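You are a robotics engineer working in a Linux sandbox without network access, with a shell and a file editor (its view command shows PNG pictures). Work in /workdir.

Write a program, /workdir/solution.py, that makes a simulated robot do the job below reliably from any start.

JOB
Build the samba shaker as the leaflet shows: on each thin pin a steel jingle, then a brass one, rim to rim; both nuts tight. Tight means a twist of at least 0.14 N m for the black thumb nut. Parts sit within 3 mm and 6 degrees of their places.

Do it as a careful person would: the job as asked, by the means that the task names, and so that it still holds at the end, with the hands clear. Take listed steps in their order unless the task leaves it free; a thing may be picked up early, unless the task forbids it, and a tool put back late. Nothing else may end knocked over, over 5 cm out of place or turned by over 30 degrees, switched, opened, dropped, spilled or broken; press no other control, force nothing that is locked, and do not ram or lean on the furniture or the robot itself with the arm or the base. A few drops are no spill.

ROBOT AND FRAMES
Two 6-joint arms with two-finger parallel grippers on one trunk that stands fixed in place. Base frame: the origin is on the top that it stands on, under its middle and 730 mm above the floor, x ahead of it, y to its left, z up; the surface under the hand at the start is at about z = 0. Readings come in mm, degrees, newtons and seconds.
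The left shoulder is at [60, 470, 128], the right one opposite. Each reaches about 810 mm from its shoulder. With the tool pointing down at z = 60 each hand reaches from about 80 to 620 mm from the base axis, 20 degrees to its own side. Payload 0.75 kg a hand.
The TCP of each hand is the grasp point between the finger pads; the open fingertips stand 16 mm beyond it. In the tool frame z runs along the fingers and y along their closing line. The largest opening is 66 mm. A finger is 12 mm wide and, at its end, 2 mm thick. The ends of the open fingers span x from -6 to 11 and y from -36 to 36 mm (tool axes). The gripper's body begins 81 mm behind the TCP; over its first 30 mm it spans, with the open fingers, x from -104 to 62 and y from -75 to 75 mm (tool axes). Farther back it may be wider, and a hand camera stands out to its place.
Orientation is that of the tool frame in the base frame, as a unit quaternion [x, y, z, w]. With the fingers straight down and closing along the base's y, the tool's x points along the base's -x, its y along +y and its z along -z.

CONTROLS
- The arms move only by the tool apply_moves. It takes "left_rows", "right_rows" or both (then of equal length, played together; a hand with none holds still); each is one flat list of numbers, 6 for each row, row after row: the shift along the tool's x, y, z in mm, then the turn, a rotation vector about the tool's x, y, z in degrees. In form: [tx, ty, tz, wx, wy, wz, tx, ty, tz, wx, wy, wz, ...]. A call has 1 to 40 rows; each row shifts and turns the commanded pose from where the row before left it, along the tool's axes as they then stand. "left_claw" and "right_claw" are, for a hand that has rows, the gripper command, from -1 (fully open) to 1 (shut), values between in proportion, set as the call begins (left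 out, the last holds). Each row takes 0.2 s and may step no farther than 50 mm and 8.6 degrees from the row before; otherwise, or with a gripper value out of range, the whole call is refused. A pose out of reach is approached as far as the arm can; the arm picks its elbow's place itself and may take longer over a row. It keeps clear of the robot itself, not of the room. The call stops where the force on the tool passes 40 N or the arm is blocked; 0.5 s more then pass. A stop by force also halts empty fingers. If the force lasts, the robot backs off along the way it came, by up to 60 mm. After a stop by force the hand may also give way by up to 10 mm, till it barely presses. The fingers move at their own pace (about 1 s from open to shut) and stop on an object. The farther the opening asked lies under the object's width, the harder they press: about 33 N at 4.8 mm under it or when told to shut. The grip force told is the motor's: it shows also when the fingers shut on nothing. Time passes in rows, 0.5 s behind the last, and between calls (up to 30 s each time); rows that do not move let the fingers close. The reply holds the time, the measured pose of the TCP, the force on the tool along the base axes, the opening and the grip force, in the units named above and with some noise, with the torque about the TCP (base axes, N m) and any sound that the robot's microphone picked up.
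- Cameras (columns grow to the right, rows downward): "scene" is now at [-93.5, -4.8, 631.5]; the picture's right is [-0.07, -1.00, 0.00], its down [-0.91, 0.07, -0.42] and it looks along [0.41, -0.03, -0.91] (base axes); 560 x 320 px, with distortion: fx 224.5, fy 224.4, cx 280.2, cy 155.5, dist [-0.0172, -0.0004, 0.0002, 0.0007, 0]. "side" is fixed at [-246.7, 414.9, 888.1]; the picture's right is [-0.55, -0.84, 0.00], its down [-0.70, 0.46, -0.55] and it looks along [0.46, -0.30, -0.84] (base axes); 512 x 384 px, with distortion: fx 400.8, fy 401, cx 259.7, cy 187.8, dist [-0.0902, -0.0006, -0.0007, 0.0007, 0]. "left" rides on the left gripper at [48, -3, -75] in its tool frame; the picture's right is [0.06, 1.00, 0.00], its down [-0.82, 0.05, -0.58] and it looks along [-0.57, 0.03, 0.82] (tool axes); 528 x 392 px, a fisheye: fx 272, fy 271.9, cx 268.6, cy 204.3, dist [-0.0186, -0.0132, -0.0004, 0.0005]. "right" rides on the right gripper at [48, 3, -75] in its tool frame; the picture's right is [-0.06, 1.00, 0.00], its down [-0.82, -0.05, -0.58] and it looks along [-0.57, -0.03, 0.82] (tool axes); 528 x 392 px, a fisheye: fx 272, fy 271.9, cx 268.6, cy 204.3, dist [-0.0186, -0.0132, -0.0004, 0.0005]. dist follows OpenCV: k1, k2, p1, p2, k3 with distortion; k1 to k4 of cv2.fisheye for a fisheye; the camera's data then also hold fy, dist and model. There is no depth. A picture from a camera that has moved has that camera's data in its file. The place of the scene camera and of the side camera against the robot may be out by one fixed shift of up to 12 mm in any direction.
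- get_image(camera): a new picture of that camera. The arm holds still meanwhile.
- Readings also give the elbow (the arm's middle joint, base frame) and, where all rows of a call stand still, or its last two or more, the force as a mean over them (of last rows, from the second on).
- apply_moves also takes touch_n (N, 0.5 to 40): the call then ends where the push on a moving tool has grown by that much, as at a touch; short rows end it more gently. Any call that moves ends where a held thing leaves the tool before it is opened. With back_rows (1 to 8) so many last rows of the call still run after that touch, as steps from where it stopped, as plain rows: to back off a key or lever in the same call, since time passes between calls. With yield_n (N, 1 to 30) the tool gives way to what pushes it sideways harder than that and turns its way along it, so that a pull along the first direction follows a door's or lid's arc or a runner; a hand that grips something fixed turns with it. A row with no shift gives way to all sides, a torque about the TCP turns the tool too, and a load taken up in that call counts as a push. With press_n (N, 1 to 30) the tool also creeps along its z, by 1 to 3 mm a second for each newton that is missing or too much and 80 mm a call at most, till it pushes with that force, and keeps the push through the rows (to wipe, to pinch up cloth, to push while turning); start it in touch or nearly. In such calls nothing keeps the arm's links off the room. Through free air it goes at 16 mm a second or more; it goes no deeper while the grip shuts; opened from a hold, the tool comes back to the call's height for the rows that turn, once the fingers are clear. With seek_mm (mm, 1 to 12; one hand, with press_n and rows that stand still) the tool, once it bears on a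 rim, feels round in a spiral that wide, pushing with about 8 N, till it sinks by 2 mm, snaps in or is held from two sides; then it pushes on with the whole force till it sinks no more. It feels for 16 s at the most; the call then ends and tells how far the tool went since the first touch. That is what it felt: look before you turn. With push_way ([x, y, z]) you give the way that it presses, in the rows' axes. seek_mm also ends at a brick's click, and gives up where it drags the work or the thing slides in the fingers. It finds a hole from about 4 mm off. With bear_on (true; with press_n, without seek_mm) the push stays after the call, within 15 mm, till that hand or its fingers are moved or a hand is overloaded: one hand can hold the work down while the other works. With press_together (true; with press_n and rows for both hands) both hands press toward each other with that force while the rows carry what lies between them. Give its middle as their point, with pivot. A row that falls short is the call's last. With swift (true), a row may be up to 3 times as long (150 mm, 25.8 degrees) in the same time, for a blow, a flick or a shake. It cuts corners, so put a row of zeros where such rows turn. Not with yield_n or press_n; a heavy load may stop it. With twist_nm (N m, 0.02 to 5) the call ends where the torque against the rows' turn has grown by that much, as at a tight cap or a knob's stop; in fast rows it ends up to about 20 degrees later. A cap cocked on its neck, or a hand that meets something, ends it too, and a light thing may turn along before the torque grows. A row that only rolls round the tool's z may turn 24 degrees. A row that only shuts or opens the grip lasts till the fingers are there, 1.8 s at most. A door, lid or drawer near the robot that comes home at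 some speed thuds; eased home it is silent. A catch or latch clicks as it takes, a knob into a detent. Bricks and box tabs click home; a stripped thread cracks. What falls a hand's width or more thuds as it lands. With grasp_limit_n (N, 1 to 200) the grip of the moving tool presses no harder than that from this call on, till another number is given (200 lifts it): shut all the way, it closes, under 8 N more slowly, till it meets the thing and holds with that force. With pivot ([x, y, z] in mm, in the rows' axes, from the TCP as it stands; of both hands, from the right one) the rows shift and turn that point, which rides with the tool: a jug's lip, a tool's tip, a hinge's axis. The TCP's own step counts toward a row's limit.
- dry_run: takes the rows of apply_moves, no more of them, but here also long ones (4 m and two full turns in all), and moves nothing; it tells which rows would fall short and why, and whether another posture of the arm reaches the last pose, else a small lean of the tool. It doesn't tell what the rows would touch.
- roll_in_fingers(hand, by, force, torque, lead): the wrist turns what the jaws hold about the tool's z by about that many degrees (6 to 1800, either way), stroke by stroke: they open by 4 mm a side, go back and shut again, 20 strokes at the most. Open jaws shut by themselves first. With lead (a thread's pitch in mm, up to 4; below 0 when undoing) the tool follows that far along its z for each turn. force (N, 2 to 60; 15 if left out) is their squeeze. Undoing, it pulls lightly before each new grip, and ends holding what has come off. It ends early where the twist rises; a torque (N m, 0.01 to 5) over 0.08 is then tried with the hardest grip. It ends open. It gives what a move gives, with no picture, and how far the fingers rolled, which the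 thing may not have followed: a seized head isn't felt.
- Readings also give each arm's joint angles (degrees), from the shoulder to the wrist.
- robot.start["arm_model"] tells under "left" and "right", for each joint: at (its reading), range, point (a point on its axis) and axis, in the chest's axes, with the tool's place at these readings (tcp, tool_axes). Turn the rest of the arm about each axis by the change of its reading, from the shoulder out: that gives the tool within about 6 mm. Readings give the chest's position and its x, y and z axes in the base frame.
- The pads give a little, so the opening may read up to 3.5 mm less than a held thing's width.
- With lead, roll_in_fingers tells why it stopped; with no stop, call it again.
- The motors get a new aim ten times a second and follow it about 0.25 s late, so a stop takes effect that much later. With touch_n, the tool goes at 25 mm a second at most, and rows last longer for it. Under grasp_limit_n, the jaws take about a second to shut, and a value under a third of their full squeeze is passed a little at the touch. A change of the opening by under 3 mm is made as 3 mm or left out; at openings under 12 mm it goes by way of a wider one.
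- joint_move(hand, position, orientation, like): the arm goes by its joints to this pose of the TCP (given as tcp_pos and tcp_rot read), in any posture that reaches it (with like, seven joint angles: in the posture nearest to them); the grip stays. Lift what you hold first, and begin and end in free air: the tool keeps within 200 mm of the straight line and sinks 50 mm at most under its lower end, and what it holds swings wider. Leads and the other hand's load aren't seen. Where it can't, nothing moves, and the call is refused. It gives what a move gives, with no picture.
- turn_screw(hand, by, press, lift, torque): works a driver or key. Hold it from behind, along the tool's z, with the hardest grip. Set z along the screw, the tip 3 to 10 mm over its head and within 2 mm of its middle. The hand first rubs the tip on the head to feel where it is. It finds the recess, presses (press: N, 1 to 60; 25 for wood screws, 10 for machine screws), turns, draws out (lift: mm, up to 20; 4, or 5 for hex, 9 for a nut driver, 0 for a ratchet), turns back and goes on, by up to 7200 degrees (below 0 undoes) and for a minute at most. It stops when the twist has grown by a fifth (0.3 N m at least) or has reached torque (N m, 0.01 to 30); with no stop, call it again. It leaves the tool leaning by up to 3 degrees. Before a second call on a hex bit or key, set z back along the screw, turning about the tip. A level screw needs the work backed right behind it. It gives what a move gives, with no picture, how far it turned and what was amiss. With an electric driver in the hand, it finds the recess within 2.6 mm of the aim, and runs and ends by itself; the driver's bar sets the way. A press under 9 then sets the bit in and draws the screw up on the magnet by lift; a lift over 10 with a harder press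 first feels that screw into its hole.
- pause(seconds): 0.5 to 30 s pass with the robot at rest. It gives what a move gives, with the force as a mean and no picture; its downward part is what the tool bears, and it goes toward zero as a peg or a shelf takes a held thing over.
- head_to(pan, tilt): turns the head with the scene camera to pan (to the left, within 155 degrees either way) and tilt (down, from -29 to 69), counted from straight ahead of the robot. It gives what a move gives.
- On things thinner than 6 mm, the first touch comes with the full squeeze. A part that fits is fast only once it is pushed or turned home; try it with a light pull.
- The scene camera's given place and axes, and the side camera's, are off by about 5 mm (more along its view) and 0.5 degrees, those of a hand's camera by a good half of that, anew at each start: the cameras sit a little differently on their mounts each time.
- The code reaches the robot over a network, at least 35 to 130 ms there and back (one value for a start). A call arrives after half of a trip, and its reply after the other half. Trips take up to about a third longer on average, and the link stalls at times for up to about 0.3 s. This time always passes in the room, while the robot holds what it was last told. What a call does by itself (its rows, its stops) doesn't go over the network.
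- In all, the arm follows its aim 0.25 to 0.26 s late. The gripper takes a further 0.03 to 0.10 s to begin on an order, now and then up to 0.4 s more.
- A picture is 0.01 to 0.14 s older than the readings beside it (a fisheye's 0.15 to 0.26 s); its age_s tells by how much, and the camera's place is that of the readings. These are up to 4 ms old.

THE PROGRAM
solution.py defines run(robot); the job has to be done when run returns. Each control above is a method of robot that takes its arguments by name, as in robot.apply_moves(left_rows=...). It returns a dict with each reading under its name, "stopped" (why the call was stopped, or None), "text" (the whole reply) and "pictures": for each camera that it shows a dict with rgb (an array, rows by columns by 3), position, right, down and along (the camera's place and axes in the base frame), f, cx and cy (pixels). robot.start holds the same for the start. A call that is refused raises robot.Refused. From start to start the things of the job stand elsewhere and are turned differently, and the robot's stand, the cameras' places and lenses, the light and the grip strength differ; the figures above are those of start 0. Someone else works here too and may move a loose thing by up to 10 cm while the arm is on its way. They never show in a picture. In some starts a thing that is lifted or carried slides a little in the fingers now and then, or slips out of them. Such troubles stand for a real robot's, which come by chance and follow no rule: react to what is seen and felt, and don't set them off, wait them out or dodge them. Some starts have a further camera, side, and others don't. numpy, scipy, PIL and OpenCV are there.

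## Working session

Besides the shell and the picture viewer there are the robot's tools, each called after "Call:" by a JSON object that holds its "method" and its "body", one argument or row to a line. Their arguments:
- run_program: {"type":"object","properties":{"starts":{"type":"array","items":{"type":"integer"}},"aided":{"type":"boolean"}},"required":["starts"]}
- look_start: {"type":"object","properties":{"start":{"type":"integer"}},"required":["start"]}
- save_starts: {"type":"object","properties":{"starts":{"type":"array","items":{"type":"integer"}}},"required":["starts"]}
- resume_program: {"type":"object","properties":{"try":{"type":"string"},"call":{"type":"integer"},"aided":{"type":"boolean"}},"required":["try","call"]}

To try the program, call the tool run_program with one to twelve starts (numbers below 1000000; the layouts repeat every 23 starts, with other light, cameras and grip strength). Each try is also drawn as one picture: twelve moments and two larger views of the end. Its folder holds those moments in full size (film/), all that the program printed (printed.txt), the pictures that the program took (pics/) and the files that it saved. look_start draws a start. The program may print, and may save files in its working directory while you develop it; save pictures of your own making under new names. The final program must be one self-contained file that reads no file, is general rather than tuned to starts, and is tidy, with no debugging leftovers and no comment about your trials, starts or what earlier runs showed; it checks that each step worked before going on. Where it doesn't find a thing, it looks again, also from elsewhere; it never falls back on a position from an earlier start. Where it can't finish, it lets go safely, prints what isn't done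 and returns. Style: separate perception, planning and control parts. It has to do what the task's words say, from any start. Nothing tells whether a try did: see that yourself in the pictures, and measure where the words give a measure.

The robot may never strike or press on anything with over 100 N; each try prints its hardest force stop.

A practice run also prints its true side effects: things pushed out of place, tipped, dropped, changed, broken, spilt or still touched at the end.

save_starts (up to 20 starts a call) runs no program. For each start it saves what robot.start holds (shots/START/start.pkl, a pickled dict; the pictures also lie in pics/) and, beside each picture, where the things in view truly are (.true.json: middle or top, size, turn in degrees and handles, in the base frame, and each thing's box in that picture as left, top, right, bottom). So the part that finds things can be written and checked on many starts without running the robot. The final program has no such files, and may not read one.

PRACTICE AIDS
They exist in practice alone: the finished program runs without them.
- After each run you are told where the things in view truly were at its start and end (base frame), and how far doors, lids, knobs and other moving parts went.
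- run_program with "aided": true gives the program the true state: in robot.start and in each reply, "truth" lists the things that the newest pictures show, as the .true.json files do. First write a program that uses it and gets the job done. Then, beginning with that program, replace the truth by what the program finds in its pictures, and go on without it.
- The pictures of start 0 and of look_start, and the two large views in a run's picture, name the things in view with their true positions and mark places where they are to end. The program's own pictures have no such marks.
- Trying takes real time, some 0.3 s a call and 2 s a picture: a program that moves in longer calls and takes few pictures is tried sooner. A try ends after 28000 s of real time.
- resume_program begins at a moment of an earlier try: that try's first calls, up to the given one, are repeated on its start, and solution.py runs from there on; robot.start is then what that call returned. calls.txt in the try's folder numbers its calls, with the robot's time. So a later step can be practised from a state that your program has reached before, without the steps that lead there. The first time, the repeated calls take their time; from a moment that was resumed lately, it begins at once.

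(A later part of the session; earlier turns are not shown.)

```bash
cd /workdir && ls && wc -l src/* dev/* && cat src/a_geom.py src/b_picture.py
```

```text
__pycache__
dev
pics
runs
shots
solution.py
src
start0
view
      76 src/a_geom.py
     280 src/b_picture.py
     212 src/c_things.py
     215 src/d_world.py
     176 src/e_plan.py
     133 src/f_arm.py
     218 src/g_job.py
       3 dev/P.py
       6 dev/a1.py
      25 dev/a2.py
      19 dev/a3.py
   24597 dev/ba.pkl
      62 dev/ba.py
      79 dev/ba2.py
       2 dev/build.sh
      20 dev/draw.py
      25 dev/fing.py
      39 dev/fing2.py
      63 dev/hooks.py
      36 dev/kfit.py
      22 dev/kin.py
      18 dev/lead.py
       6 dev/load.py
      20 dev/m.py
       5 dev/mont.py
      16 dev/plot.py
       5 dev/raw.py
      25 dev/rect.py
      32 dev/replay.py
      16 dev/summ.py
       7 dev/t1.py
       6 dev/t2.py
       9 dev/t3.py
      30 dev/t4.py
      16 dev/t5.py
      72 dev/v0.py
      27 dev/xlib.py
   26618 total
import itertools

import cv2
import numpy as np
from scipy.spatial.transform import Rotation

# ======================================================================================
# GEOMETRY: poses are 4 x 4 matrices, lengths are in mm
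# ======================================================================================

UP = np.array([0.0, 0.0, 1.0])


def pose(position=(0, 0, 0), rotation=np.eye(3)):
    result = np.eye(4)
    result[:3, :3], result[:3, 3] = rotation, position
    return result


def turn(vector):
    """Rotation matrix of a rotation vector in radians."""
    return cv2.Rodrigues(np.asarray(vector, float))[0]


def turn_vector(rotation):
    return Rotation.from_matrix(rotation).as_rotvec()


def flat_pose(x, y, yaw=0.0, z=0.0):
    return pose((x, y, z), turn(UP * yaw))


def yaw_of(frame):
    return float(np.arctan2(frame[1, 0], frame[0, 0]))


def inverse(frame):
    return pose(-frame[:3, :3].T @ frame[:3, 3], frame[:3, :3].T)


def place(frame, points):
    """Points given in a frame, expressed in that frame's parent."""
    return np.asarray(points, float) @ frame[:3, :3].T + frame[:3, 3]


def shifted(frame, shift):
    return pose(frame[:3, 3] + shift, frame[:3, :3])


def stepped(frame, step):
    """The frame after a shift and a turn (six numbers) in its own axes."""
    return frame @ pose(step[:3], turn(step[3:]))


def step_between(a, b):
    relative = inverse(a) @ b
    return np.r_[relative[:3, 3], turn_vector(relative[:3, :3])]


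def unit(vectors):
    vectors = np.asarray(vectors, float)
    return vectors / (np.linalg.norm(vectors, axis=-1, keepdims=True) + 1e-12)


def wrapped(angle, period=2 * np.pi):
    return (angle + period / 2) % period - period / 2


def angle_between(a, b):
    return float(np.degrees(np.arccos(np.clip(unit(a) @ unit(b), -1, 1))))


def nearest_rotation(matrix):
    u, _, vt = np.linalg.svd(matrix)
    return u @ vt


# ======================================================================================
# PERCEPTION: pictures, outlines and model fitting
# ======================================================================================

LIGHT_GAMMA = 2.2


def ramp(values, low, high):
    return np.clip((values - low) / (high - low), 0, 1)


def sample(image, pixels):
    """Bilinear samples at an (n, m, 2) array of pixel positions."""
    pixels = np.nan_to_num(pixels).astype(np.float32)
    return cv2.remap(image, pixels[..., 0], pixels[..., 1], cv2.INTER_LINEAR,
                     borderMode=cv2.BORDER_REPLICATE)


class Picture:
    """One camera picture: its lens, and how much each pixel looks like each material."""

    def __init__(self, data):
        self.rgb = np.asarray(data["rgb"], np.float32)
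        self.size = np.array(self.rgb.shape[1::-1])
        self.focal = np.array([data["f"], data.get("fy", data["f"])])
        self.centre = np.array([data["cx"], data["cy"]])
        self.dist = np.asarray(data.get("dist", np.zeros(5)), float)
        self.fisheye = data.get("model") == "fisheye"
        axes = np.array([data["right"], data["down"], data["along"]]).T
        self.told = pose(data["position"], nearest_rotation(axes))
        self.camera = self.told
        self.lit = np.ones(self.rgb.shape[:2], np.float32)
        if self.fisheye:
            border = (self.rgb.max(2) < 12).astype(np.uint8)
            rows, columns = np.indices(border.shape)
            border[np.hypot(columns - self.centre[0], rows - self.centre[1]) < 0.97 * self.focal[0]] = 0
            self.lit -= cv2.dilate(border, np.ones((13, 13), np.uint8))
        self.free = self.lit.copy()
        self._classify(self._table_colour())

    def _table_colour(self):
        grid = np.stack(np.meshgrid(*(np.arange(0, n, 4) for n in self.size)), -1).reshape(-1, 2)
        spots, colours = self.on_level(grid, 0), self.rgb[grid[:, 1], grid[:, 0]]
        pale = (colours.min(1) > 0.55 * colours.max(1)) & (colours[:, 1] > 60)
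        near = pale & (abs(spots[:, 0] - 150) < 330) & (abs(spots[:, 1]) < 560)
        colours = colours[near if near.sum() > 200 else pale if pale.any() else slice(None)]
        colours = colours[colours[:, 1] >= np.percentile(colours[:, 1], 35)]
        blueness = colours[:, 2] / (colours[:, 1] + 1)
        return np.median(colours[blueness <= np.percentile(blueness, 30) + 0.04], 0)

    def _classify(self, table):
        self.linear = ((self.rgb / table) ** LIGHT_GAMMA).astype(np.float32)
        relative = (cv2.GaussianBlur(self.rgb, (0, 0), 0.7) + 4) / (table + 4)
        red = np.log(relative[..., 0] / relative[..., 1])
        blue = np.log(relative[..., 2] / relative[..., 1])
        light = relative.max(2)
        seen = ramp(light, 0.14, 0.26)
        dark = ramp(light, 0.55, 0.3)
        self.materials = {
            "green": ramp(red, -0.15, -0.4) * ramp(light, 0.1, 0.2),
            "red": ramp(red + blue, 0.15, 0.45) * ramp(red, 0.15, 0.35) * seen,
            "yellow": ramp(blue, -0.38, -0.7) * ramp(red, -0.15, 0) * ramp(red, 0.7, 0.55) * seen,
            "wood": ramp(red, 0.08, 0.2) * ramp(red + blue, 0.35, 0.2) * ramp(red + blue, -0.3, -0.12) * seen,
            "grey": ramp(blue, 0.0, 0.09) * ramp(abs(red), 0.2, 0.12) * ramp(light, 0.3, 0.42),
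            "black": dark * ramp(abs(red), 0.35, 0.22) * ramp(blue, -0.3, -0.12),
            "table": ramp(abs(red), 0.14, 0.08) * ramp(blue, 0.1, 0.05) * ramp(blue, -0.3, -0.2)
            * (1 - dark),
        }
        self.materials = {name: image.astype(np.float32) for name, image in self.materials.items()}

    def project(self, points):
        """Pixels of points that are given in the camera's frame."""
        k = self.dist
        if self.fisheye:
            radius = np.hypot(points[..., 0], points[..., 1]) + 1e-9
            angle = np.arctan2(radius, points[..., 2])
            a = np.minimum(angle, 1.4) ** 2
            bent = angle * (1 + a * (k[0] + a * (k[1] + a * (k[2] + a * k[3]))))
            return points[..., :2] * (bent / radius)[..., None] * self.focal + self.centre
        x, y = (points[..., i] / np.maximum(points[..., 2], 1e-3) for i in (0, 1))
        a = np.minimum(x * x + y * y, 3.0)
        gain = 1 + a * (k[0] + a * (k[1] + a * k[4]))
        bent = np.stack([x * gain + 2 * k[2] * x * y + k[3] * (a + 2 * x * x),
                         y * gain + k[2] * (a + 2 * y * y) + 2 * k[3] * x * y], -1)
        return bent * self.focal + self.centre

    def pixels(self, points):
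        """Pixels of points that are given in the base frame."""
        return self.project(place(inverse(self.camera), points))

    def rays(self, pixels):
        """Directions of sight in the base frame for an (n, 2) array of pixels."""
        flat = ((np.asarray(pixels, float) - self.centre) / self.focal).reshape(-1, 2)
        if self.fisheye:
            k, bent = self.dist, np.linalg.norm(flat, axis=1) + 1e-9
            angle = bent
            for _ in range(6):
                a = np.minimum(angle, 1.4) ** 2
                angle = bent / (1 + a * (k[0] + a * (k[1] + a * (k[2] + a * k[3]))))
            rays = np.c_[flat * (np.sin(angle) / bent)[:, None], np.cos(angle)]
        else:
            flat = cv2.undistortPoints(flat[:, None], np.eye(3), self.dist)[:, 0]
            rays = unit(np.c_[flat, np.ones(len(flat))])
        return rays @ self.camera[:3, :3].T

    def on_level(self, pixels, height):
        """Where the pixels' rays meet a level plane."""
        rays, eye = self.rays(pixels), self.camera[:3, 3]
        return eye + rays * ((height - eye[2]) / np.minimum(rays[:, 2], -1e-3))[:, None]

    def shows(self, pixels):
        """Which pixels lie in the picture and are not hidden."""
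        inside = ((pixels > 4) & (pixels < self.size - 5)).all(-1)
        whole = np.clip(np.nan_to_num(pixels).round().astype(int), 0, self.size - 1)
        return inside & (self.free[whole[..., 1], whole[..., 0]] > 0)

    def region(self, shape, where, margin=0):
        """Mask of the pixels that a shape covers, grown or shrunk by a margin in pixels."""
        mask = np.zeros(self.rgb.shape[:2], np.uint8)
        points, _ = shape.silhouette(where, self.camera, 0.02)
        cv2.fillPoly(mask, [np.clip(self.pixels(points), -3000, 3000).round().astype(np.int32)], 1)
        kernel = cv2.getStructuringElement(cv2.MORPH_ELLIPSE, (2 * abs(margin) + 1,) * 2)
        return (cv2.dilate if margin >= 0 else cv2.erode)(mask, kernel) > 0

    def coverage(self, shape, where):
        """The share of a shape's visible pixels that look like its material."""
        pixels = self.region(shape, where) & (self.free > 0)
        return float(self.materials[shape.material][pixels].mean()) if pixels.any() else 0.0

    def backdrop(self, shape, where):
        """The share of the pixels round a shape that look like the bare table."""
        ring = self.region(shape, where, 6) & ~self.region(shape, where, 3) & (self.free > 0)
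        return float(self.materials["table"][ring].mean()) if ring.any() else 0.0

    def hide(self, shape, where, margin=3):
        self.free[self.region(shape, where, margin)] = 0


class Shape:
    """A convex body of one material, with round holes (x, y, z, radius) in its top."""

    def __init__(self, vertices, material, holes=()):
        self.vertices = np.asarray(vertices, float)
        self.material, self.holes = material, holes

    def silhouette(self, where, camera, spacing):
        """Points along the outline, about `spacing` radians apart, and their outward normals."""
        eye, vertices = camera[:3, 3], place(where, self.vertices)
        sights = unit(vertices - eye)
        view = -UP if sights[:, 2].max() < -0.05 else unit(sights.mean(0))
        side = unit(np.cross(view, camera[:3, 0]))
        flat = sights @ np.c_[side, np.cross(view, side)] / np.maximum(sights @ view, 0.02)[:, None]
        ring = cv2.convexHull(flat.astype(np.float32), returnPoints=False)[:, 0]
        start, end = ring, np.roll(ring, -1)
        normals = unit(np.cross(sights[start], sights[end]))
        normals *= np.sign(np.einsum("ij,ij->i", normals, vertices[start] - vertices.mean(0)))[:, None]
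        arcs = np.arccos(np.clip(np.einsum("ij,ij->i", sights[start], sights[end]), -1, 1)) + 1e-9
        ends = np.cumsum(arcs)
        count = int(np.clip(ends[-1] / spacing, 24, 400))
        along = (np.arange(count) + 0.5) / count * ends[-1]
        edge = np.searchsorted(ends, along)
        share = 1 - (ends[edge] - along) / arcs[edge]
        ranges = np.linalg.norm(vertices - eye, axis=1)
        near, far = share * ranges[start][edge], (1 - share) * ranges[end][edge]
        weight = (near / (near + far))[:, None]
        return vertices[start][edge] * (1 - weight) + vertices[end][edge] * weight, normals[edge]

    def edges(self, where, camera, spacing, with_holes):
        """Points on the outline and the holes' rims, with normals that point away from the material."""
        points, normals = self.silhouette(where, camera, spacing)
        for hole in self.holes if with_holes else ():
            sight = place(where, hole[:3]) - camera[:3, 3]
            if hole[3] * abs(sight @ where[:3, 2]) / (sight @ sight) > 1.1 * spacing:
                rim, outward = circle_edge(where, camera, hole[:3], hole[3], 12)
                points, normals = np.vstack([points, rim]), np.vstack([normals, -outward])
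        return points, normals


def circle_edge(where, camera, centre, radius, count):
    """Points on a circle about a body's z axis, with their outward normals as a camera sees them."""
    angles = np.arange(count) * 2 * np.pi / count
    outward = np.c_[np.cos(angles), np.sin(angles), np.zeros(count)] @ where[:3, :3].T
    points = place(where, centre) + radius * outward
    normals = unit(np.cross(np.cross(where[:3, 2], outward), points - camera[:3, 3]))
    return points, normals * np.sign(np.einsum("ij,ij->i", normals, outward))[:, None]


def box(half_length, half_width, height, bevel=0.0):
    corners = []
    for x, y, z in itertools.product((-1, 1), (-1, 1), (0, 1)):
        for cut in (1 - np.eye(3)) * bevel:
            corners.append((x * (half_length - cut[0]), y * (half_width - cut[1]), abs(z * height - cut[2])))
    return np.array(corners)


def lathe(*profile):
    angles = np.arange(48) * np.pi / 24
    return np.array([(r * np.cos(a), r * np.sin(a), z) for r, z in profile for a in angles])


def edge_terms(picture, points, normals, where):
    """Pixels and pixel normals of edge points, and how a step of the body moves the edges."""
    pixels = picture.pixels(points)
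    slopes = np.stack([picture.pixels(points + 0.01 * axis) - pixels for axis in np.eye(3)], -1) / 0.01
    tangents = np.einsum("nij,nj->ni", slopes, np.cross(normals, points - picture.camera[:3, 3]))
    across = unit(np.c_[-tangents[:, 1], tangents[:, 0]])
    gradient = np.einsum("ni,nij->nj", across, slopes)
    sign = np.sign(np.einsum("nj,nj->n", gradient, normals))[:, None]
    gradient = (gradient * sign) @ where[:3, :3]
    return pixels, across * sign, np.c_[gradient, np.cross(place(inverse(where), points), gradient)]


def find_edges(picture, material, pixels, across, reach):
    """How far outward of each pixel the material ends, and whether it clearly does."""
    steps = np.arange(-reach - 3, reach + 3.01, 0.5)
    amount = sample(picture.materials[material], pixels[:, None] + steps[:, None] * across[:, None])
    total = np.cumsum(np.c_[np.zeros(len(pixels)), amount], 1)
    k = np.arange(6, len(steps) - 6)
    drop = (total[:, k] - total[:, k - 5] - total[:, k + 6] + total[:, k + 1]) / 5
    best = np.argmax(drop - 0.25 * (steps[k] / reach) ** 2, 1)
    found = drop[np.arange(len(best)), best] > 0.4
    offsets, contrast = sharpen_edges(picture, pixels, across, steps[k][best])
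    return offsets, found & (contrast > 0.1)


def sharpen_edges(picture, pixels, across, offsets):
    """Moves each offset to where the colour is halfway between the edge's two sides."""
    window = np.arange(-2.5, 2.51, 0.5)
    for _ in range(3):
        colours = sample(picture.linear, pixels[:, None] + (offsets[:, None] + window)[..., None] * across[:, None])
        outside = colours[:, -2:].mean(1)
        change = colours[:, :2].mean(1) - outside
        share = np.einsum("nsc,nc->ns", colours - outside[:, None], change) / ((change ** 2).sum(1) + 1e-6)[:, None]
        offsets = offsets + np.clip(np.clip(share[:, 1:-1], -0.1, 1.1).sum(1) * 0.5 - 2.25, -1, 1)
    level = colours.mean(1).sum(1) / 3 + 0.05
    return offsets, np.linalg.norm(change, axis=1) / np.sqrt(level)


class Fit:
    """The pose at which bodies fixed to each other best match their edges in a picture.

    All edges may be seen a little too far out or in; that is the seventh unknown."""

    SWELL = 0.3

    def __init__(self, picture, shapes, guess, spread, reach):
        self.pose, prior = guess, np.linalg.inv(spread)
        for reach in [reach] + [r for r in (60, 40, 28, 19, 13, 9, 6, 4) if r < reach] + [3, 3]:
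            slopes, offsets = self._measure(picture, shapes, reach)
            slopes = np.c_[slopes, np.ones(len(offsets))]
            pull, misses = prior @ step_between(self.pose, guess), offsets
            trust = min(1, 16 / max(len(offsets), 1)) / (0.25 + reach / 12) ** 2
            for softness in (1, 0.5, 0.3, 0.25):
                weights = trust / (1 + (misses / (softness * reach)) ** 2) ** 2
                normal = slopes.T @ (slopes * weights[:, None]) + np.diag([0] * 6 + [self.SWELL ** -2])
                gradient, coupling = slopes.T @ (weights * offsets), normal[:6, 6] / normal[6, 6]
                self.information = normal[:6, :6] - np.outer(coupling, normal[6, :6])
                self.gradient = gradient[:6] - coupling * gradient[6]
                step = np.linalg.solve(self.information + prior, self.gradient + pull)
                misses = offsets - slopes @ np.r_[step, gradient[6] / normal[6, 6] - coupling @ step]
            self.pose = stepped(self.pose, step)
            self.gradient = self.gradient - self.information @ step
        self.support = (abs(misses) < 1.2).sum() / max(self.shown, 1)

    def _measure(self, picture, shapes, reach):
        slopes, offsets, count = [np.zeros((0, 6))], [np.zeros(0)], 0
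        for shape in shapes:
            points, normals = shape.edges(self.pose, picture.camera, 3 / picture.focal[0], reach < 5)
            pixels, across, terms = edge_terms(picture, points, normals, self.pose)
            shown = picture.shows(pixels + 2 * across) & picture.shows(pixels - 2 * across)
            if shown.any():
                pixels, across, terms = pixels[shown], across[shown], terms[shown]
                found_at, found = find_edges(picture, shape.material, pixels, across, reach)
                found &= picture.shows(pixels + (found_at[:, None] + 2) * across)
                slopes.append(terms[found])
                offsets.append(found_at[found])
                count += len(pixels)
        self.shown = count
        return np.vstack(slopes), np.concatenate(offsets)
```

```bash
cd /workdir && cat src/c_things.py src/d_world.py
```

```text
# ======================================================================================
# PERCEPTION: what the things look like, and the estimate of where everything is
# ======================================================================================

THIN_PINS = (-95.0, -40.0, 40.0, 95.0)
STUDS = (-135.0, 135.0)
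PIN_TOP, STUD_TOP, BAR_TOP = 50.0, 63.0, 12.0
PEGS = [(x, y) for x in (-39.0, 39.0) for y in (-39.0, 39.0)]
FINGERTIP = 16.2


class Kind:
    """A sort of thing: its shape, its size, and the turn after which it looks the same."""

    def __init__(self, name, shape, size, period=0.0, extras=()):
        self.name, self.shape, self.period = name, shape, period
        self.length, self.width, self.height = size
        self.extras = list(extras)


def pin_shape(x, radius, top):
    return Shape(lathe((radius, BAR_TOP), (radius, top)) + (x, 0, 0), "grey")


FRAME = Kind("frame", Shape(box(154.8, 18, BAR_TOP, 2.0), "green"), (310, 36, BAR_TOP), np.pi,
             [Shape(box(40, 16, 16) + (x, 0, 0), "black") for x in (-196, 196)]
             + [pin_shape(x, 2, PIN_TOP) for x in THIN_PINS] + [pin_shape(0, 3, PIN_TOP)]
             + [pin_shape(x, 3, STUD_TOP) for x in STUDS])
RAIL = Kind("rail", Shape(box(154.9, 17.8, 10, 0.3), "yellow",
                          [(x, 0, 10, 3.3) for x in (0,) + STUDS] + [(x, 0, 10, 2.7) for x in THIN_PINS]),
            (310, 36, 10), np.pi)
BOARD = Kind("peg board", Shape(box(68, 68, 10, 1.5), "wood"), (136, 136, 10), np.pi / 2)
STEEL = Kind("steel jingle", Shape(lathe((23, 6.9), (23, 7)), "grey"), (46, 46, 7))
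BRASS = Kind("brass jingle", Shape(lathe((23, 0), (22, 4), (19, 7)), "yellow"), (46, 46, 7))
SPACER = Kind("spacer", Shape(lathe((8, 0), (8, 30)), "red"), (16, 16, 30))
NUT = Kind("thumb nut", Shape(lathe((11, 9), (11, 19)), "black"), (22, 22, 19))
LEAFLET = Kind("leaflet", Shape([(x, y, z) for x in (-210, 210) for y, z in ((0, 0), (135, 265))], "grey"),
               (420, 193, 265), 2 * np.pi,
               [Shape([(x, y, z) for x in (-210, 210) for y, z in ((0, 0), (135, 265), (193, 0))], "grey")])
PEG_LEVELS = {STEEL: 24.0, BRASS: 19.0}


def finger_shapes(opening, whole):
    """The two fingers in the tool frame: their tips, or the room that they take as a whole."""
    corners = [(-1.07, -0.22, FINGERTIP), (8.93, -0.22, FINGERTIP), (8.93, 1.56, FINGERTIP),
               (-8.81, 1.86, -6), (13.2, 1.86, -6), (13.2, 11.7, -6)]
    if whole:
        corners += [(-28, 7, -62), (24, 7, -62), (24, 45, -50), (-28, 60, -62)]
    corners = np.array(corners) + (0, opening / 2, 0)
    return [Shape(corners * (1, side, 1), "black") for side in (-1, 1)]


class Estimate:
    """Named groups of unknowns with their joint uncertainty (an extended Kalman filter)."""

    def __init__(self):
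        self.values, self.covariance = np.zeros(0), np.zeros((0, 0))
        self.slots, self.first_sigmas = {}, {}

    def __getitem__(self, key):
        return self.values[self.slots[key]]

    def reset(self, key, values, sigmas):
        if key not in self.slots:
            self.slots[key] = np.arange(len(sigmas)) + len(self.values)
            self.values = np.pad(self.values, (0, len(sigmas)))
            self.covariance = np.pad(self.covariance, (0, len(sigmas)))
        slots = self.slots[key]
        self.values[slots] = values
        self.covariance[slots] = self.covariance[:, slots] = 0
        self.first_sigmas[key] = sigmas
        self.loosen(key, sigmas)

    def doubt_all(self):
        """Keeps the values as a first guess but forgets how sure they were."""
        for key, sigmas in self.first_sigmas.items():
            self.reset(key, self[key], sigmas)

    def loosen(self, key, sigmas):
        self.covariance[self.slots[key], self.slots[key]] += np.square(sigmas)

    def fade(self, key, kept, sigmas):
        """Forgets part of what is known about unknowns that wander round zero."""
        slots = self.slots[key]
        self.values[slots] *= kept
        self.covariance[slots] *= kept
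        self.covariance[:, slots] *= kept
        self.loosen(key, np.sqrt(1 - kept ** 2) * np.asarray(sigmas))

    def _slopes(self, predict, keys):
        base, slopes = predict(), np.zeros((6, len(self.values)))
        for slot in np.concatenate([self.slots[key] for key in keys]):
            self.values[slot] += 1e-5
            slopes[:, slot] = step_between(base, predict()) / 1e-5
            self.values[slot] -= 1e-5
        return slopes

    def spread(self, predict, keys):
        """Covariance of a pose that is predicted from the unknowns."""
        slopes = self._slopes(predict, keys)
        return slopes @ self.covariance @ slopes.T

    def fuse(self, predict, keys, seen, information, gradient, floor):
        """Takes in that a predicted pose was measured; floor is the least error of that measure."""
        damping = np.eye(6) - information @ np.linalg.inv(information + np.linalg.inv(floor))
        information, gradient = damping @ information, damping @ gradient
        before = self.values.copy()
        for _ in range(2):
            slopes = self._slopes(predict, keys)
            miss = step_between(seen, predict()) + slopes @ (before - self.values)
            cross = self.covariance @ slopes.T
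            gain = cross @ np.linalg.inv(np.eye(6) + information @ slopes @ cross)
            self.values = before + gain @ (gradient - information @ miss)
        self.covariance = self.covariance - gain @ information @ cross.T
        self.covariance = (self.covariance + self.covariance.T) / 2


class Thing:
    """A thing that stands upright on the table or on another thing."""

    def __init__(self, estimate, kind):
        self.estimate, self.kind = estimate, kind
        self.parent, self.level, self.known, self.held = None, 0.0, False, False

    def put(self, x, y, yaw=0.0, level=0.0, parent=None, sigma=30.0):
        self.parent, self.level, self.known = parent, level, True
        self.estimate.reset(self, (x, y, yaw), (sigma, sigma, sigma / 150 if self.kind.period else 0))

    @property
    def keys(self):
        return [self] + (self.parent.keys if self.parent else [])

    @property
    def pose(self):
        own = flat_pose(*self.estimate[self], z=self.level)
        return self.parent.pose @ own if self.parent else own

    @property
    def top(self):
        return self.pose[2, 3] + self.kind.height


class Chain:
    """The kinematics of one arm, as its readings have them and as they truly are."""

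    JOINTS = [0, 1, 3, 4, 5, 6]
    WRIST = 200.0
    DRIFT = np.r_[0.45, 0.45, 0.45, np.radians([0.1, 0.1, 0.1])]

    def __init__(self, estimate, start, side):
        model, chest = start["arm_model"][side], np.array(start["chest position"]) * UP
        self.estimate = estimate
        self.rest = np.radians(model["at"])[self.JOINTS]
        self.points = np.array(model["point"])[self.JOINTS] + chest
        self.axes = unit(np.array(model["axis"])[self.JOINTS])
        self.tool = pose(model["tcp"] + chest, nearest_rotation(np.array(model["tool_axes"]).T))
        self.shoulder = self.points[1]
        self.keys = [(side, name) for name in ("offsets", "sag", "stand", "drift")]
        sigmas = (np.radians([0.6, 1.5, 1.5, 2.2, 2.2, 4]), np.radians([0.7, 0.7, 0.7, 0.7]),
                  np.r_[3, 3, 3, np.radians([0.5, 0.5, 0])], self.DRIFT)
        for key, sigma in zip(self.keys, sigmas):
            estimate.reset(key, 0, sigma)
        self._seen_at, self._loads = self.rest, (None, None)

    def forward(self, joints):
        frame = np.eye(4)
        for axis, point, angle in zip(self.axes, self.points, joints - self.rest):
            rotation = turn(axis * angle)
            frame = frame @ pose(point - rotation @ point, rotation)
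        return frame @ self.tool

    def jacobian(self, joints):
        """The step of the tool, in its own axes, for a turn of each joint."""
        base = self.forward(joints)
        return np.array([step_between(base, self.forward(joints + 1e-5 * e)) for e in np.eye(6)]).T / 1e-5

    def solve(self, goal, joints, forward=None):
        """Joint angles near the given ones that put the tool at a goal."""
        for _ in range(30):
            miss = step_between((forward or self.forward)(joints), goal)
            change = np.linalg.lstsq(self.jacobian(joints), miss, rcond=None)[0]
            joints = joints + change / max(1, abs(change).max() / 0.3)
            if abs(change).max() < 2e-4:
                break
        return joints

    def posture(self, tool):
        """The joint angles, elbow up, at which the tool truly has a pose."""
        x, y, _ = place(tool, (0, 0, -self.WRIST)) - self.shoulder
        seed = np.array([self.axes[0, 2] * np.arctan2(y, x), 0.2, 1.5, 0, 1.4, 0])
        return wrapped(self.solve(tool, seed, self.true_tool))

    def true_tool(self, joints):
        offsets, sag, stand, drift = (self.estimate[key] for key in self.keys)
        bent = joints + offsets + np.r_[0, sag, 0] * self._load(joints)
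        foot = pose(self.shoulder * (1, 1, 0))
        return stepped(stepped(foot, stand) @ inverse(foot) @ self.forward(bent), drift)

    def _load(self, joints):
        """How heavily the hand's weight bears on each joint."""
        if self._loads[0] is not joints:
            heights = [place(self.forward(joints + 1e-5 * e), (0, 0, -110))[2] for e in np.eye(7, 6)]
            self._loads = joints, (heights[6] - np.array(heights[:6])) / 1e-5 / 500
        return self._loads[1]

    def arrive(self, joints):
        """Notes that the arm is looked at in a new posture, where its small errors differ."""
        way = np.linalg.norm((joints - self._seen_at) * (1, 1, 1, 1, 1, 0.3))
        self.estimate.fade(self.keys[3], np.exp(-0.05 - way / 0.8), self.DRIFT)
        self._seen_at = joints


class View:
    """A picture, the camera's pose as the estimate has it, and what rides in front of the camera."""

    def __init__(self, picture, camera, keys, riders=(), joints=None):
        self.picture, self.camera, self.keys = picture, camera, keys
        self.riders, self.joints = list(riders), joints

    def aim(self, covers=()):
        """Brings the picture up to date with the estimate and hides what may cover a thing."""
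        picture = self.picture
        picture.camera, picture.free = self.camera(), picture.lit.copy()
        for shape, where in self.riders:
            picture.hide(shape, where())
        for thing, shapes in covers:
            where = thing.pose
            for shape in shapes:
                picture.hide(shape, where, 2)
        return picture


class World:
    """The things of the job, and how pictures tell where they are."""

    FIXED_CAMERA = np.r_[8, 8, 9, np.radians([0.5, 0.5, 0.5])]

    def __init__(self):
        self.estimate = Estimate()
        self.leaflet, self.frame, self.rail = (Thing(self.estimate, k) for k in (LEAFLET, FRAME, RAIL))
        self.boards = [Thing(self.estimate, BOARD) for _ in range(2)]
        counts = {STEEL: 4, BRASS: 4, SPACER: 3, NUT: 2}
        self.parts = [self.rail] + [Thing(self.estimate, k) for k, n in counts.items() for _ in range(n)]
        self.everything = [self.leaflet, self.frame] + self.boards + self.parts

    @property
    def things(self):
        return [t for t in self.everything if t.known and (t.parent is None or t.parent.known)]

    def fixed_view(self, name, data):
        picture = Picture(data)
        if name not in self.estimate.slots:
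            self.estimate.reset(name, 0, self.FIXED_CAMERA)
        return View(picture, lambda: stepped(picture.told, self.estimate[name]), [name])

    def _covers(self, thing):
        others = [t for t in self.things if t is not thing and t is not self.leaflet]
        top = thing.top if thing.known else thing.kind.height
        covers = [(t, [t.kind.shape]) for t in others if t.top > top + 1 and t.pose[2, 3] < top + 60]
        if self.frame.known and thing.parent is not self.frame:
            covers.append((self.frame, self.frame.kind.extras[2:]))
        return covers

    def measure(self, view, thing):
        """Fits a thing where it is expected: True if it is there, False if not, None if unseen."""
        def predict():
            return inverse(view.camera()) @ thing.pose

        keys, picture = view.keys + thing.keys, view.aim()
        if not picture.shows(picture.pixels(thing.kind.shape.silhouette(thing.pose, picture.camera, 0.05)[0])).any():
            return None
        picture = view.aim(self._covers(thing))
        distance = np.linalg.norm(predict()[:3, 3])
        floor = np.diag(np.r_[[0.12 + distance / 1200] * 3, [0.002 if thing.kind.period else 0.05] * 3] ** 2)
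        spread = self.estimate.spread(predict, keys) + floor
        doubt = np.sqrt(np.trace(spread[:3, :3]) + spread[5, 5] * (thing.kind.length / 2) ** 2)
        size = picture.focal[0] * max(thing.kind.width, 30) / distance
        reach = np.clip(2.5 * doubt * picture.focal[0] / distance + 3, 5, max(size, 5))
        fit = Fit(picture, [thing.kind.shape], thing.pose, 4 * spread, reach)
        if fit.shown < (24 if thing.kind.period else 12):
            return None
        self.last_fit = fit
        if fit.support < 0.5 or picture.coverage(thing.kind.shape, fit.pose) < 0.33:
            return False
        seen = inverse(picture.camera) @ fit.pose
        surprise = step_between(predict(), seen)
        if surprise @ np.linalg.solve(spread, surprise) > 20:
            self.estimate.loosen(thing, abs(surprise[[0, 1, 5]]) + np.hypot(*surprise[:2]) * np.array([1, 1, 0]))
        self.estimate.fuse(predict, keys, seen, fit.information, fit.gradient, floor)
        return True

    def refresh(self, view):
        """Measures the large things that a view shows, which also corrects the camera's pose."""
        for thing in [self.frame, self.rail] + self.boards:
            if thing.known:
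                self.measure(view, thing)

    def search(self, view, thing):
        """Looks all over a picture for a thing that stands on the table."""
        before = thing.pose if thing in self.estimate.slots else None
        thing.known = False
        for x, y, yaw in self._blobs(view, thing):
            if before is not None and thing.kind.period:
                yaw = yaw_of(before) + wrapped(yaw - yaw_of(before), thing.kind.period)
            thing.put(x, y, yaw)
            if self.measure(view, thing):
                return True
            thing.known = False
        return False

    def _blobs(self, view, thing):
        """Places of patches that have a kind's colour and size and belong to no known thing."""
        kind = thing.kind
        alike = [(t, [s for s in [t.kind.shape] + t.kind.extras
                      if s.material == kind.shape.material or t is self.leaflet]) for t in self.things]
        picture = view.aim(alike)
        mask = ((picture.materials[kind.shape.material] > 0.5) & (picture.free > 0)).astype(np.uint8)
        outlines = [c[:, 0] for c in cv2.findContours(mask, cv2.RETR_EXTERNAL, cv2.CHAIN_APPROX_NONE)[0]]
        outlines = [c for c in outlines if len(c) > 7 and on_table(picture.on_level(c, kind.height / 2)).all()]
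        if kind is FRAME and outlines:
            outlines.append(np.vstack(outlines))
        found = []
        for outline in outlines:
            spots = picture.on_level(outline, kind.height / 2)[:, :2].astype(np.float32)
            (x, y), (length, width), angle = cv2.minAreaRect(spots)
            yaw = np.radians(angle + 90 * (width > length)) * bool(kind.period)
            expected = picture.region(kind.shape, flat_pose(x, y, yaw)).sum()
            ratio = (cv2.contourArea(cv2.convexHull(outline)) + len(outline) / 2) / max(expected, 1)
            if kind.period:
                plausible = 0.7 < max(length, width) / kind.length < 1.3
            else:
                plausible = picture.backdrop(kind.shape, flat_pose(x, y)) > 0.4
            if plausible and 0.4 < ratio < 1.8:
                found.append((abs(np.log(ratio)), x, y, yaw))
        return [entry[1:] for entry in sorted(found)]

    def find_leaflet(self, view):
        picture = view.aim()
        across = np.linspace(-200, 200, 15)
        inside = [(x, 6, 12) for x in across] + [(x, z / 2, z) for x in (-198, 198) for z in (25, 50, 75)]
        outside = [(x, -12, 0) for x in across] + [(x, z / 2, z) for x in (-222, 222) for z in (0, 10, 20)]
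        places = np.mgrid[300:800:8, -330:330:10, 0:1].reshape(3, -1).T
        best = (0.5,)
        for yaw in np.radians(np.arange(-110, -69, 4)):
            points = place(flat_pose(0, 0, yaw), inside + outside) + places[:, None]
            grey = sample(picture.materials["grey"], picture.pixels(points))
            scores = grey[:, :len(inside)].mean(1) - grey[:, len(inside):].mean(1)
            best = max(best, (scores.max(), *places[scores > scores.max() - 0.02].mean(0)[:2], yaw))
        if len(best) > 1:
            self.leaflet.put(*best[1:])

    def find_jingles(self, view):
        """Notes the jingles that lie on the boards' pegs."""
        picture = view.aim()
        for board in (b for b in self.boards if b.known):
            for (kind, level), peg in itertools.product(PEG_LEVELS.items(), PEGS):
                where = board.pose @ flat_pose(*peg, z=level)
                spare = [t for t in self.parts if t.kind is kind and not t.known and not t.held]
                taken = any(np.linalg.norm(t.pose[:2, 3] - where[:2, 3]) < 20 for t in self.things)
                if spare and not taken and picture.coverage(kind.shape, where) > 0.5:
                    spare[0].put(*peg, level=level, parent=board, sigma=0.7)

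    def survey(self, view):
        """Checks the loose things against an overview and looks for those that are missing."""
        if not self.leaflet.known:
            self.find_leaflet(view)
        loose = [t for t in self.everything[1:] if t.parent is not self.frame and not t.held]
        for large in (True, False):
            group = [t for t in loose if bool(t.kind.period) == large]
            for thing in (t for t in group if t.known):
                thing.known = self.measure(view, thing) is not False
            if not large:
                self.find_jingles(view)
            for thing in (t for t in group if not t.known):
                self.search(view, thing)


def on_table(spots):
    """Which spots lie on the part of the table where things may be."""
    x, y = spots[..., 0], spots[..., 1]
    return (x > -180) & (x < 760) & (abs(y) < 720) & (np.hypot(x, y) > 35) & (np.hypot(x - 60, abs(y) - 470) > 85)


class HandEye:
    """The camera on one hand: its views of the table, of the fingers and of what they hold."""

    MOUNT = np.r_[2.5, 2.5, 2.5, np.radians([0.35, 0.35, 0.35])]

    def __init__(self, estimate, chain, side, reading, data):
        self.estimate, self.chain, self.key = estimate, chain, (side, "mount")
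        self.told_mount = inverse(reading) @ Picture(data).told
        estimate.reset(self.key, 0, self.MOUNT)

    def mount(self):
        return stepped(self.told_mount, self.estimate[self.key])

    def view(self, data, joints, opening):
        picture = Picture(data)
        joints = self.chain.solve(picture.told @ inverse(self.told_mount), joints)
        self.chain.arrive(joints)
        fingers = [(shape, lambda: self.chain.true_tool(joints)) for shape in finger_shapes(opening, True)]
        return View(picture, lambda: self.chain.true_tool(joints) @ self.mount(),
                    self.chain.keys + [self.key], fingers, joints)

    def measure_fingers(self, view, opening):
        """Learns from the fingertips' outlines where the camera sits on the hand."""
        def predict():
            return inverse(self.mount())

        picture = view.picture
        picture.camera, picture.free = self.mount(), picture.lit.copy()
        floor = np.diag(np.r_[0.25, 0.25, 0.35, [0.004] * 3] ** 2)
        spread = self.estimate.spread(predict, [self.key]) + floor
        fit = Fit(picture, finger_shapes(opening, False), np.eye(4), spread, 20)
        if fit.support > 0.5:
            self.estimate.fuse(predict, [self.key], predict() @ fit.pose, fit.information, fit.gradient, floor)
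        return fit.support > 0.5

    def measure_load(self, view, shape, hold, sigmas, opening):
        """The fit of a held part, in the tool frame, starting from how it is thought to be held."""
        picture = view.picture
        picture.camera, picture.free = self.mount(), picture.lit.copy()
        for finger in finger_shapes(opening, True):
            picture.hide(finger, np.eye(4), 2)
        return Fit(picture, [shape], hold, np.diag(np.square(sigmas)), 18)
```

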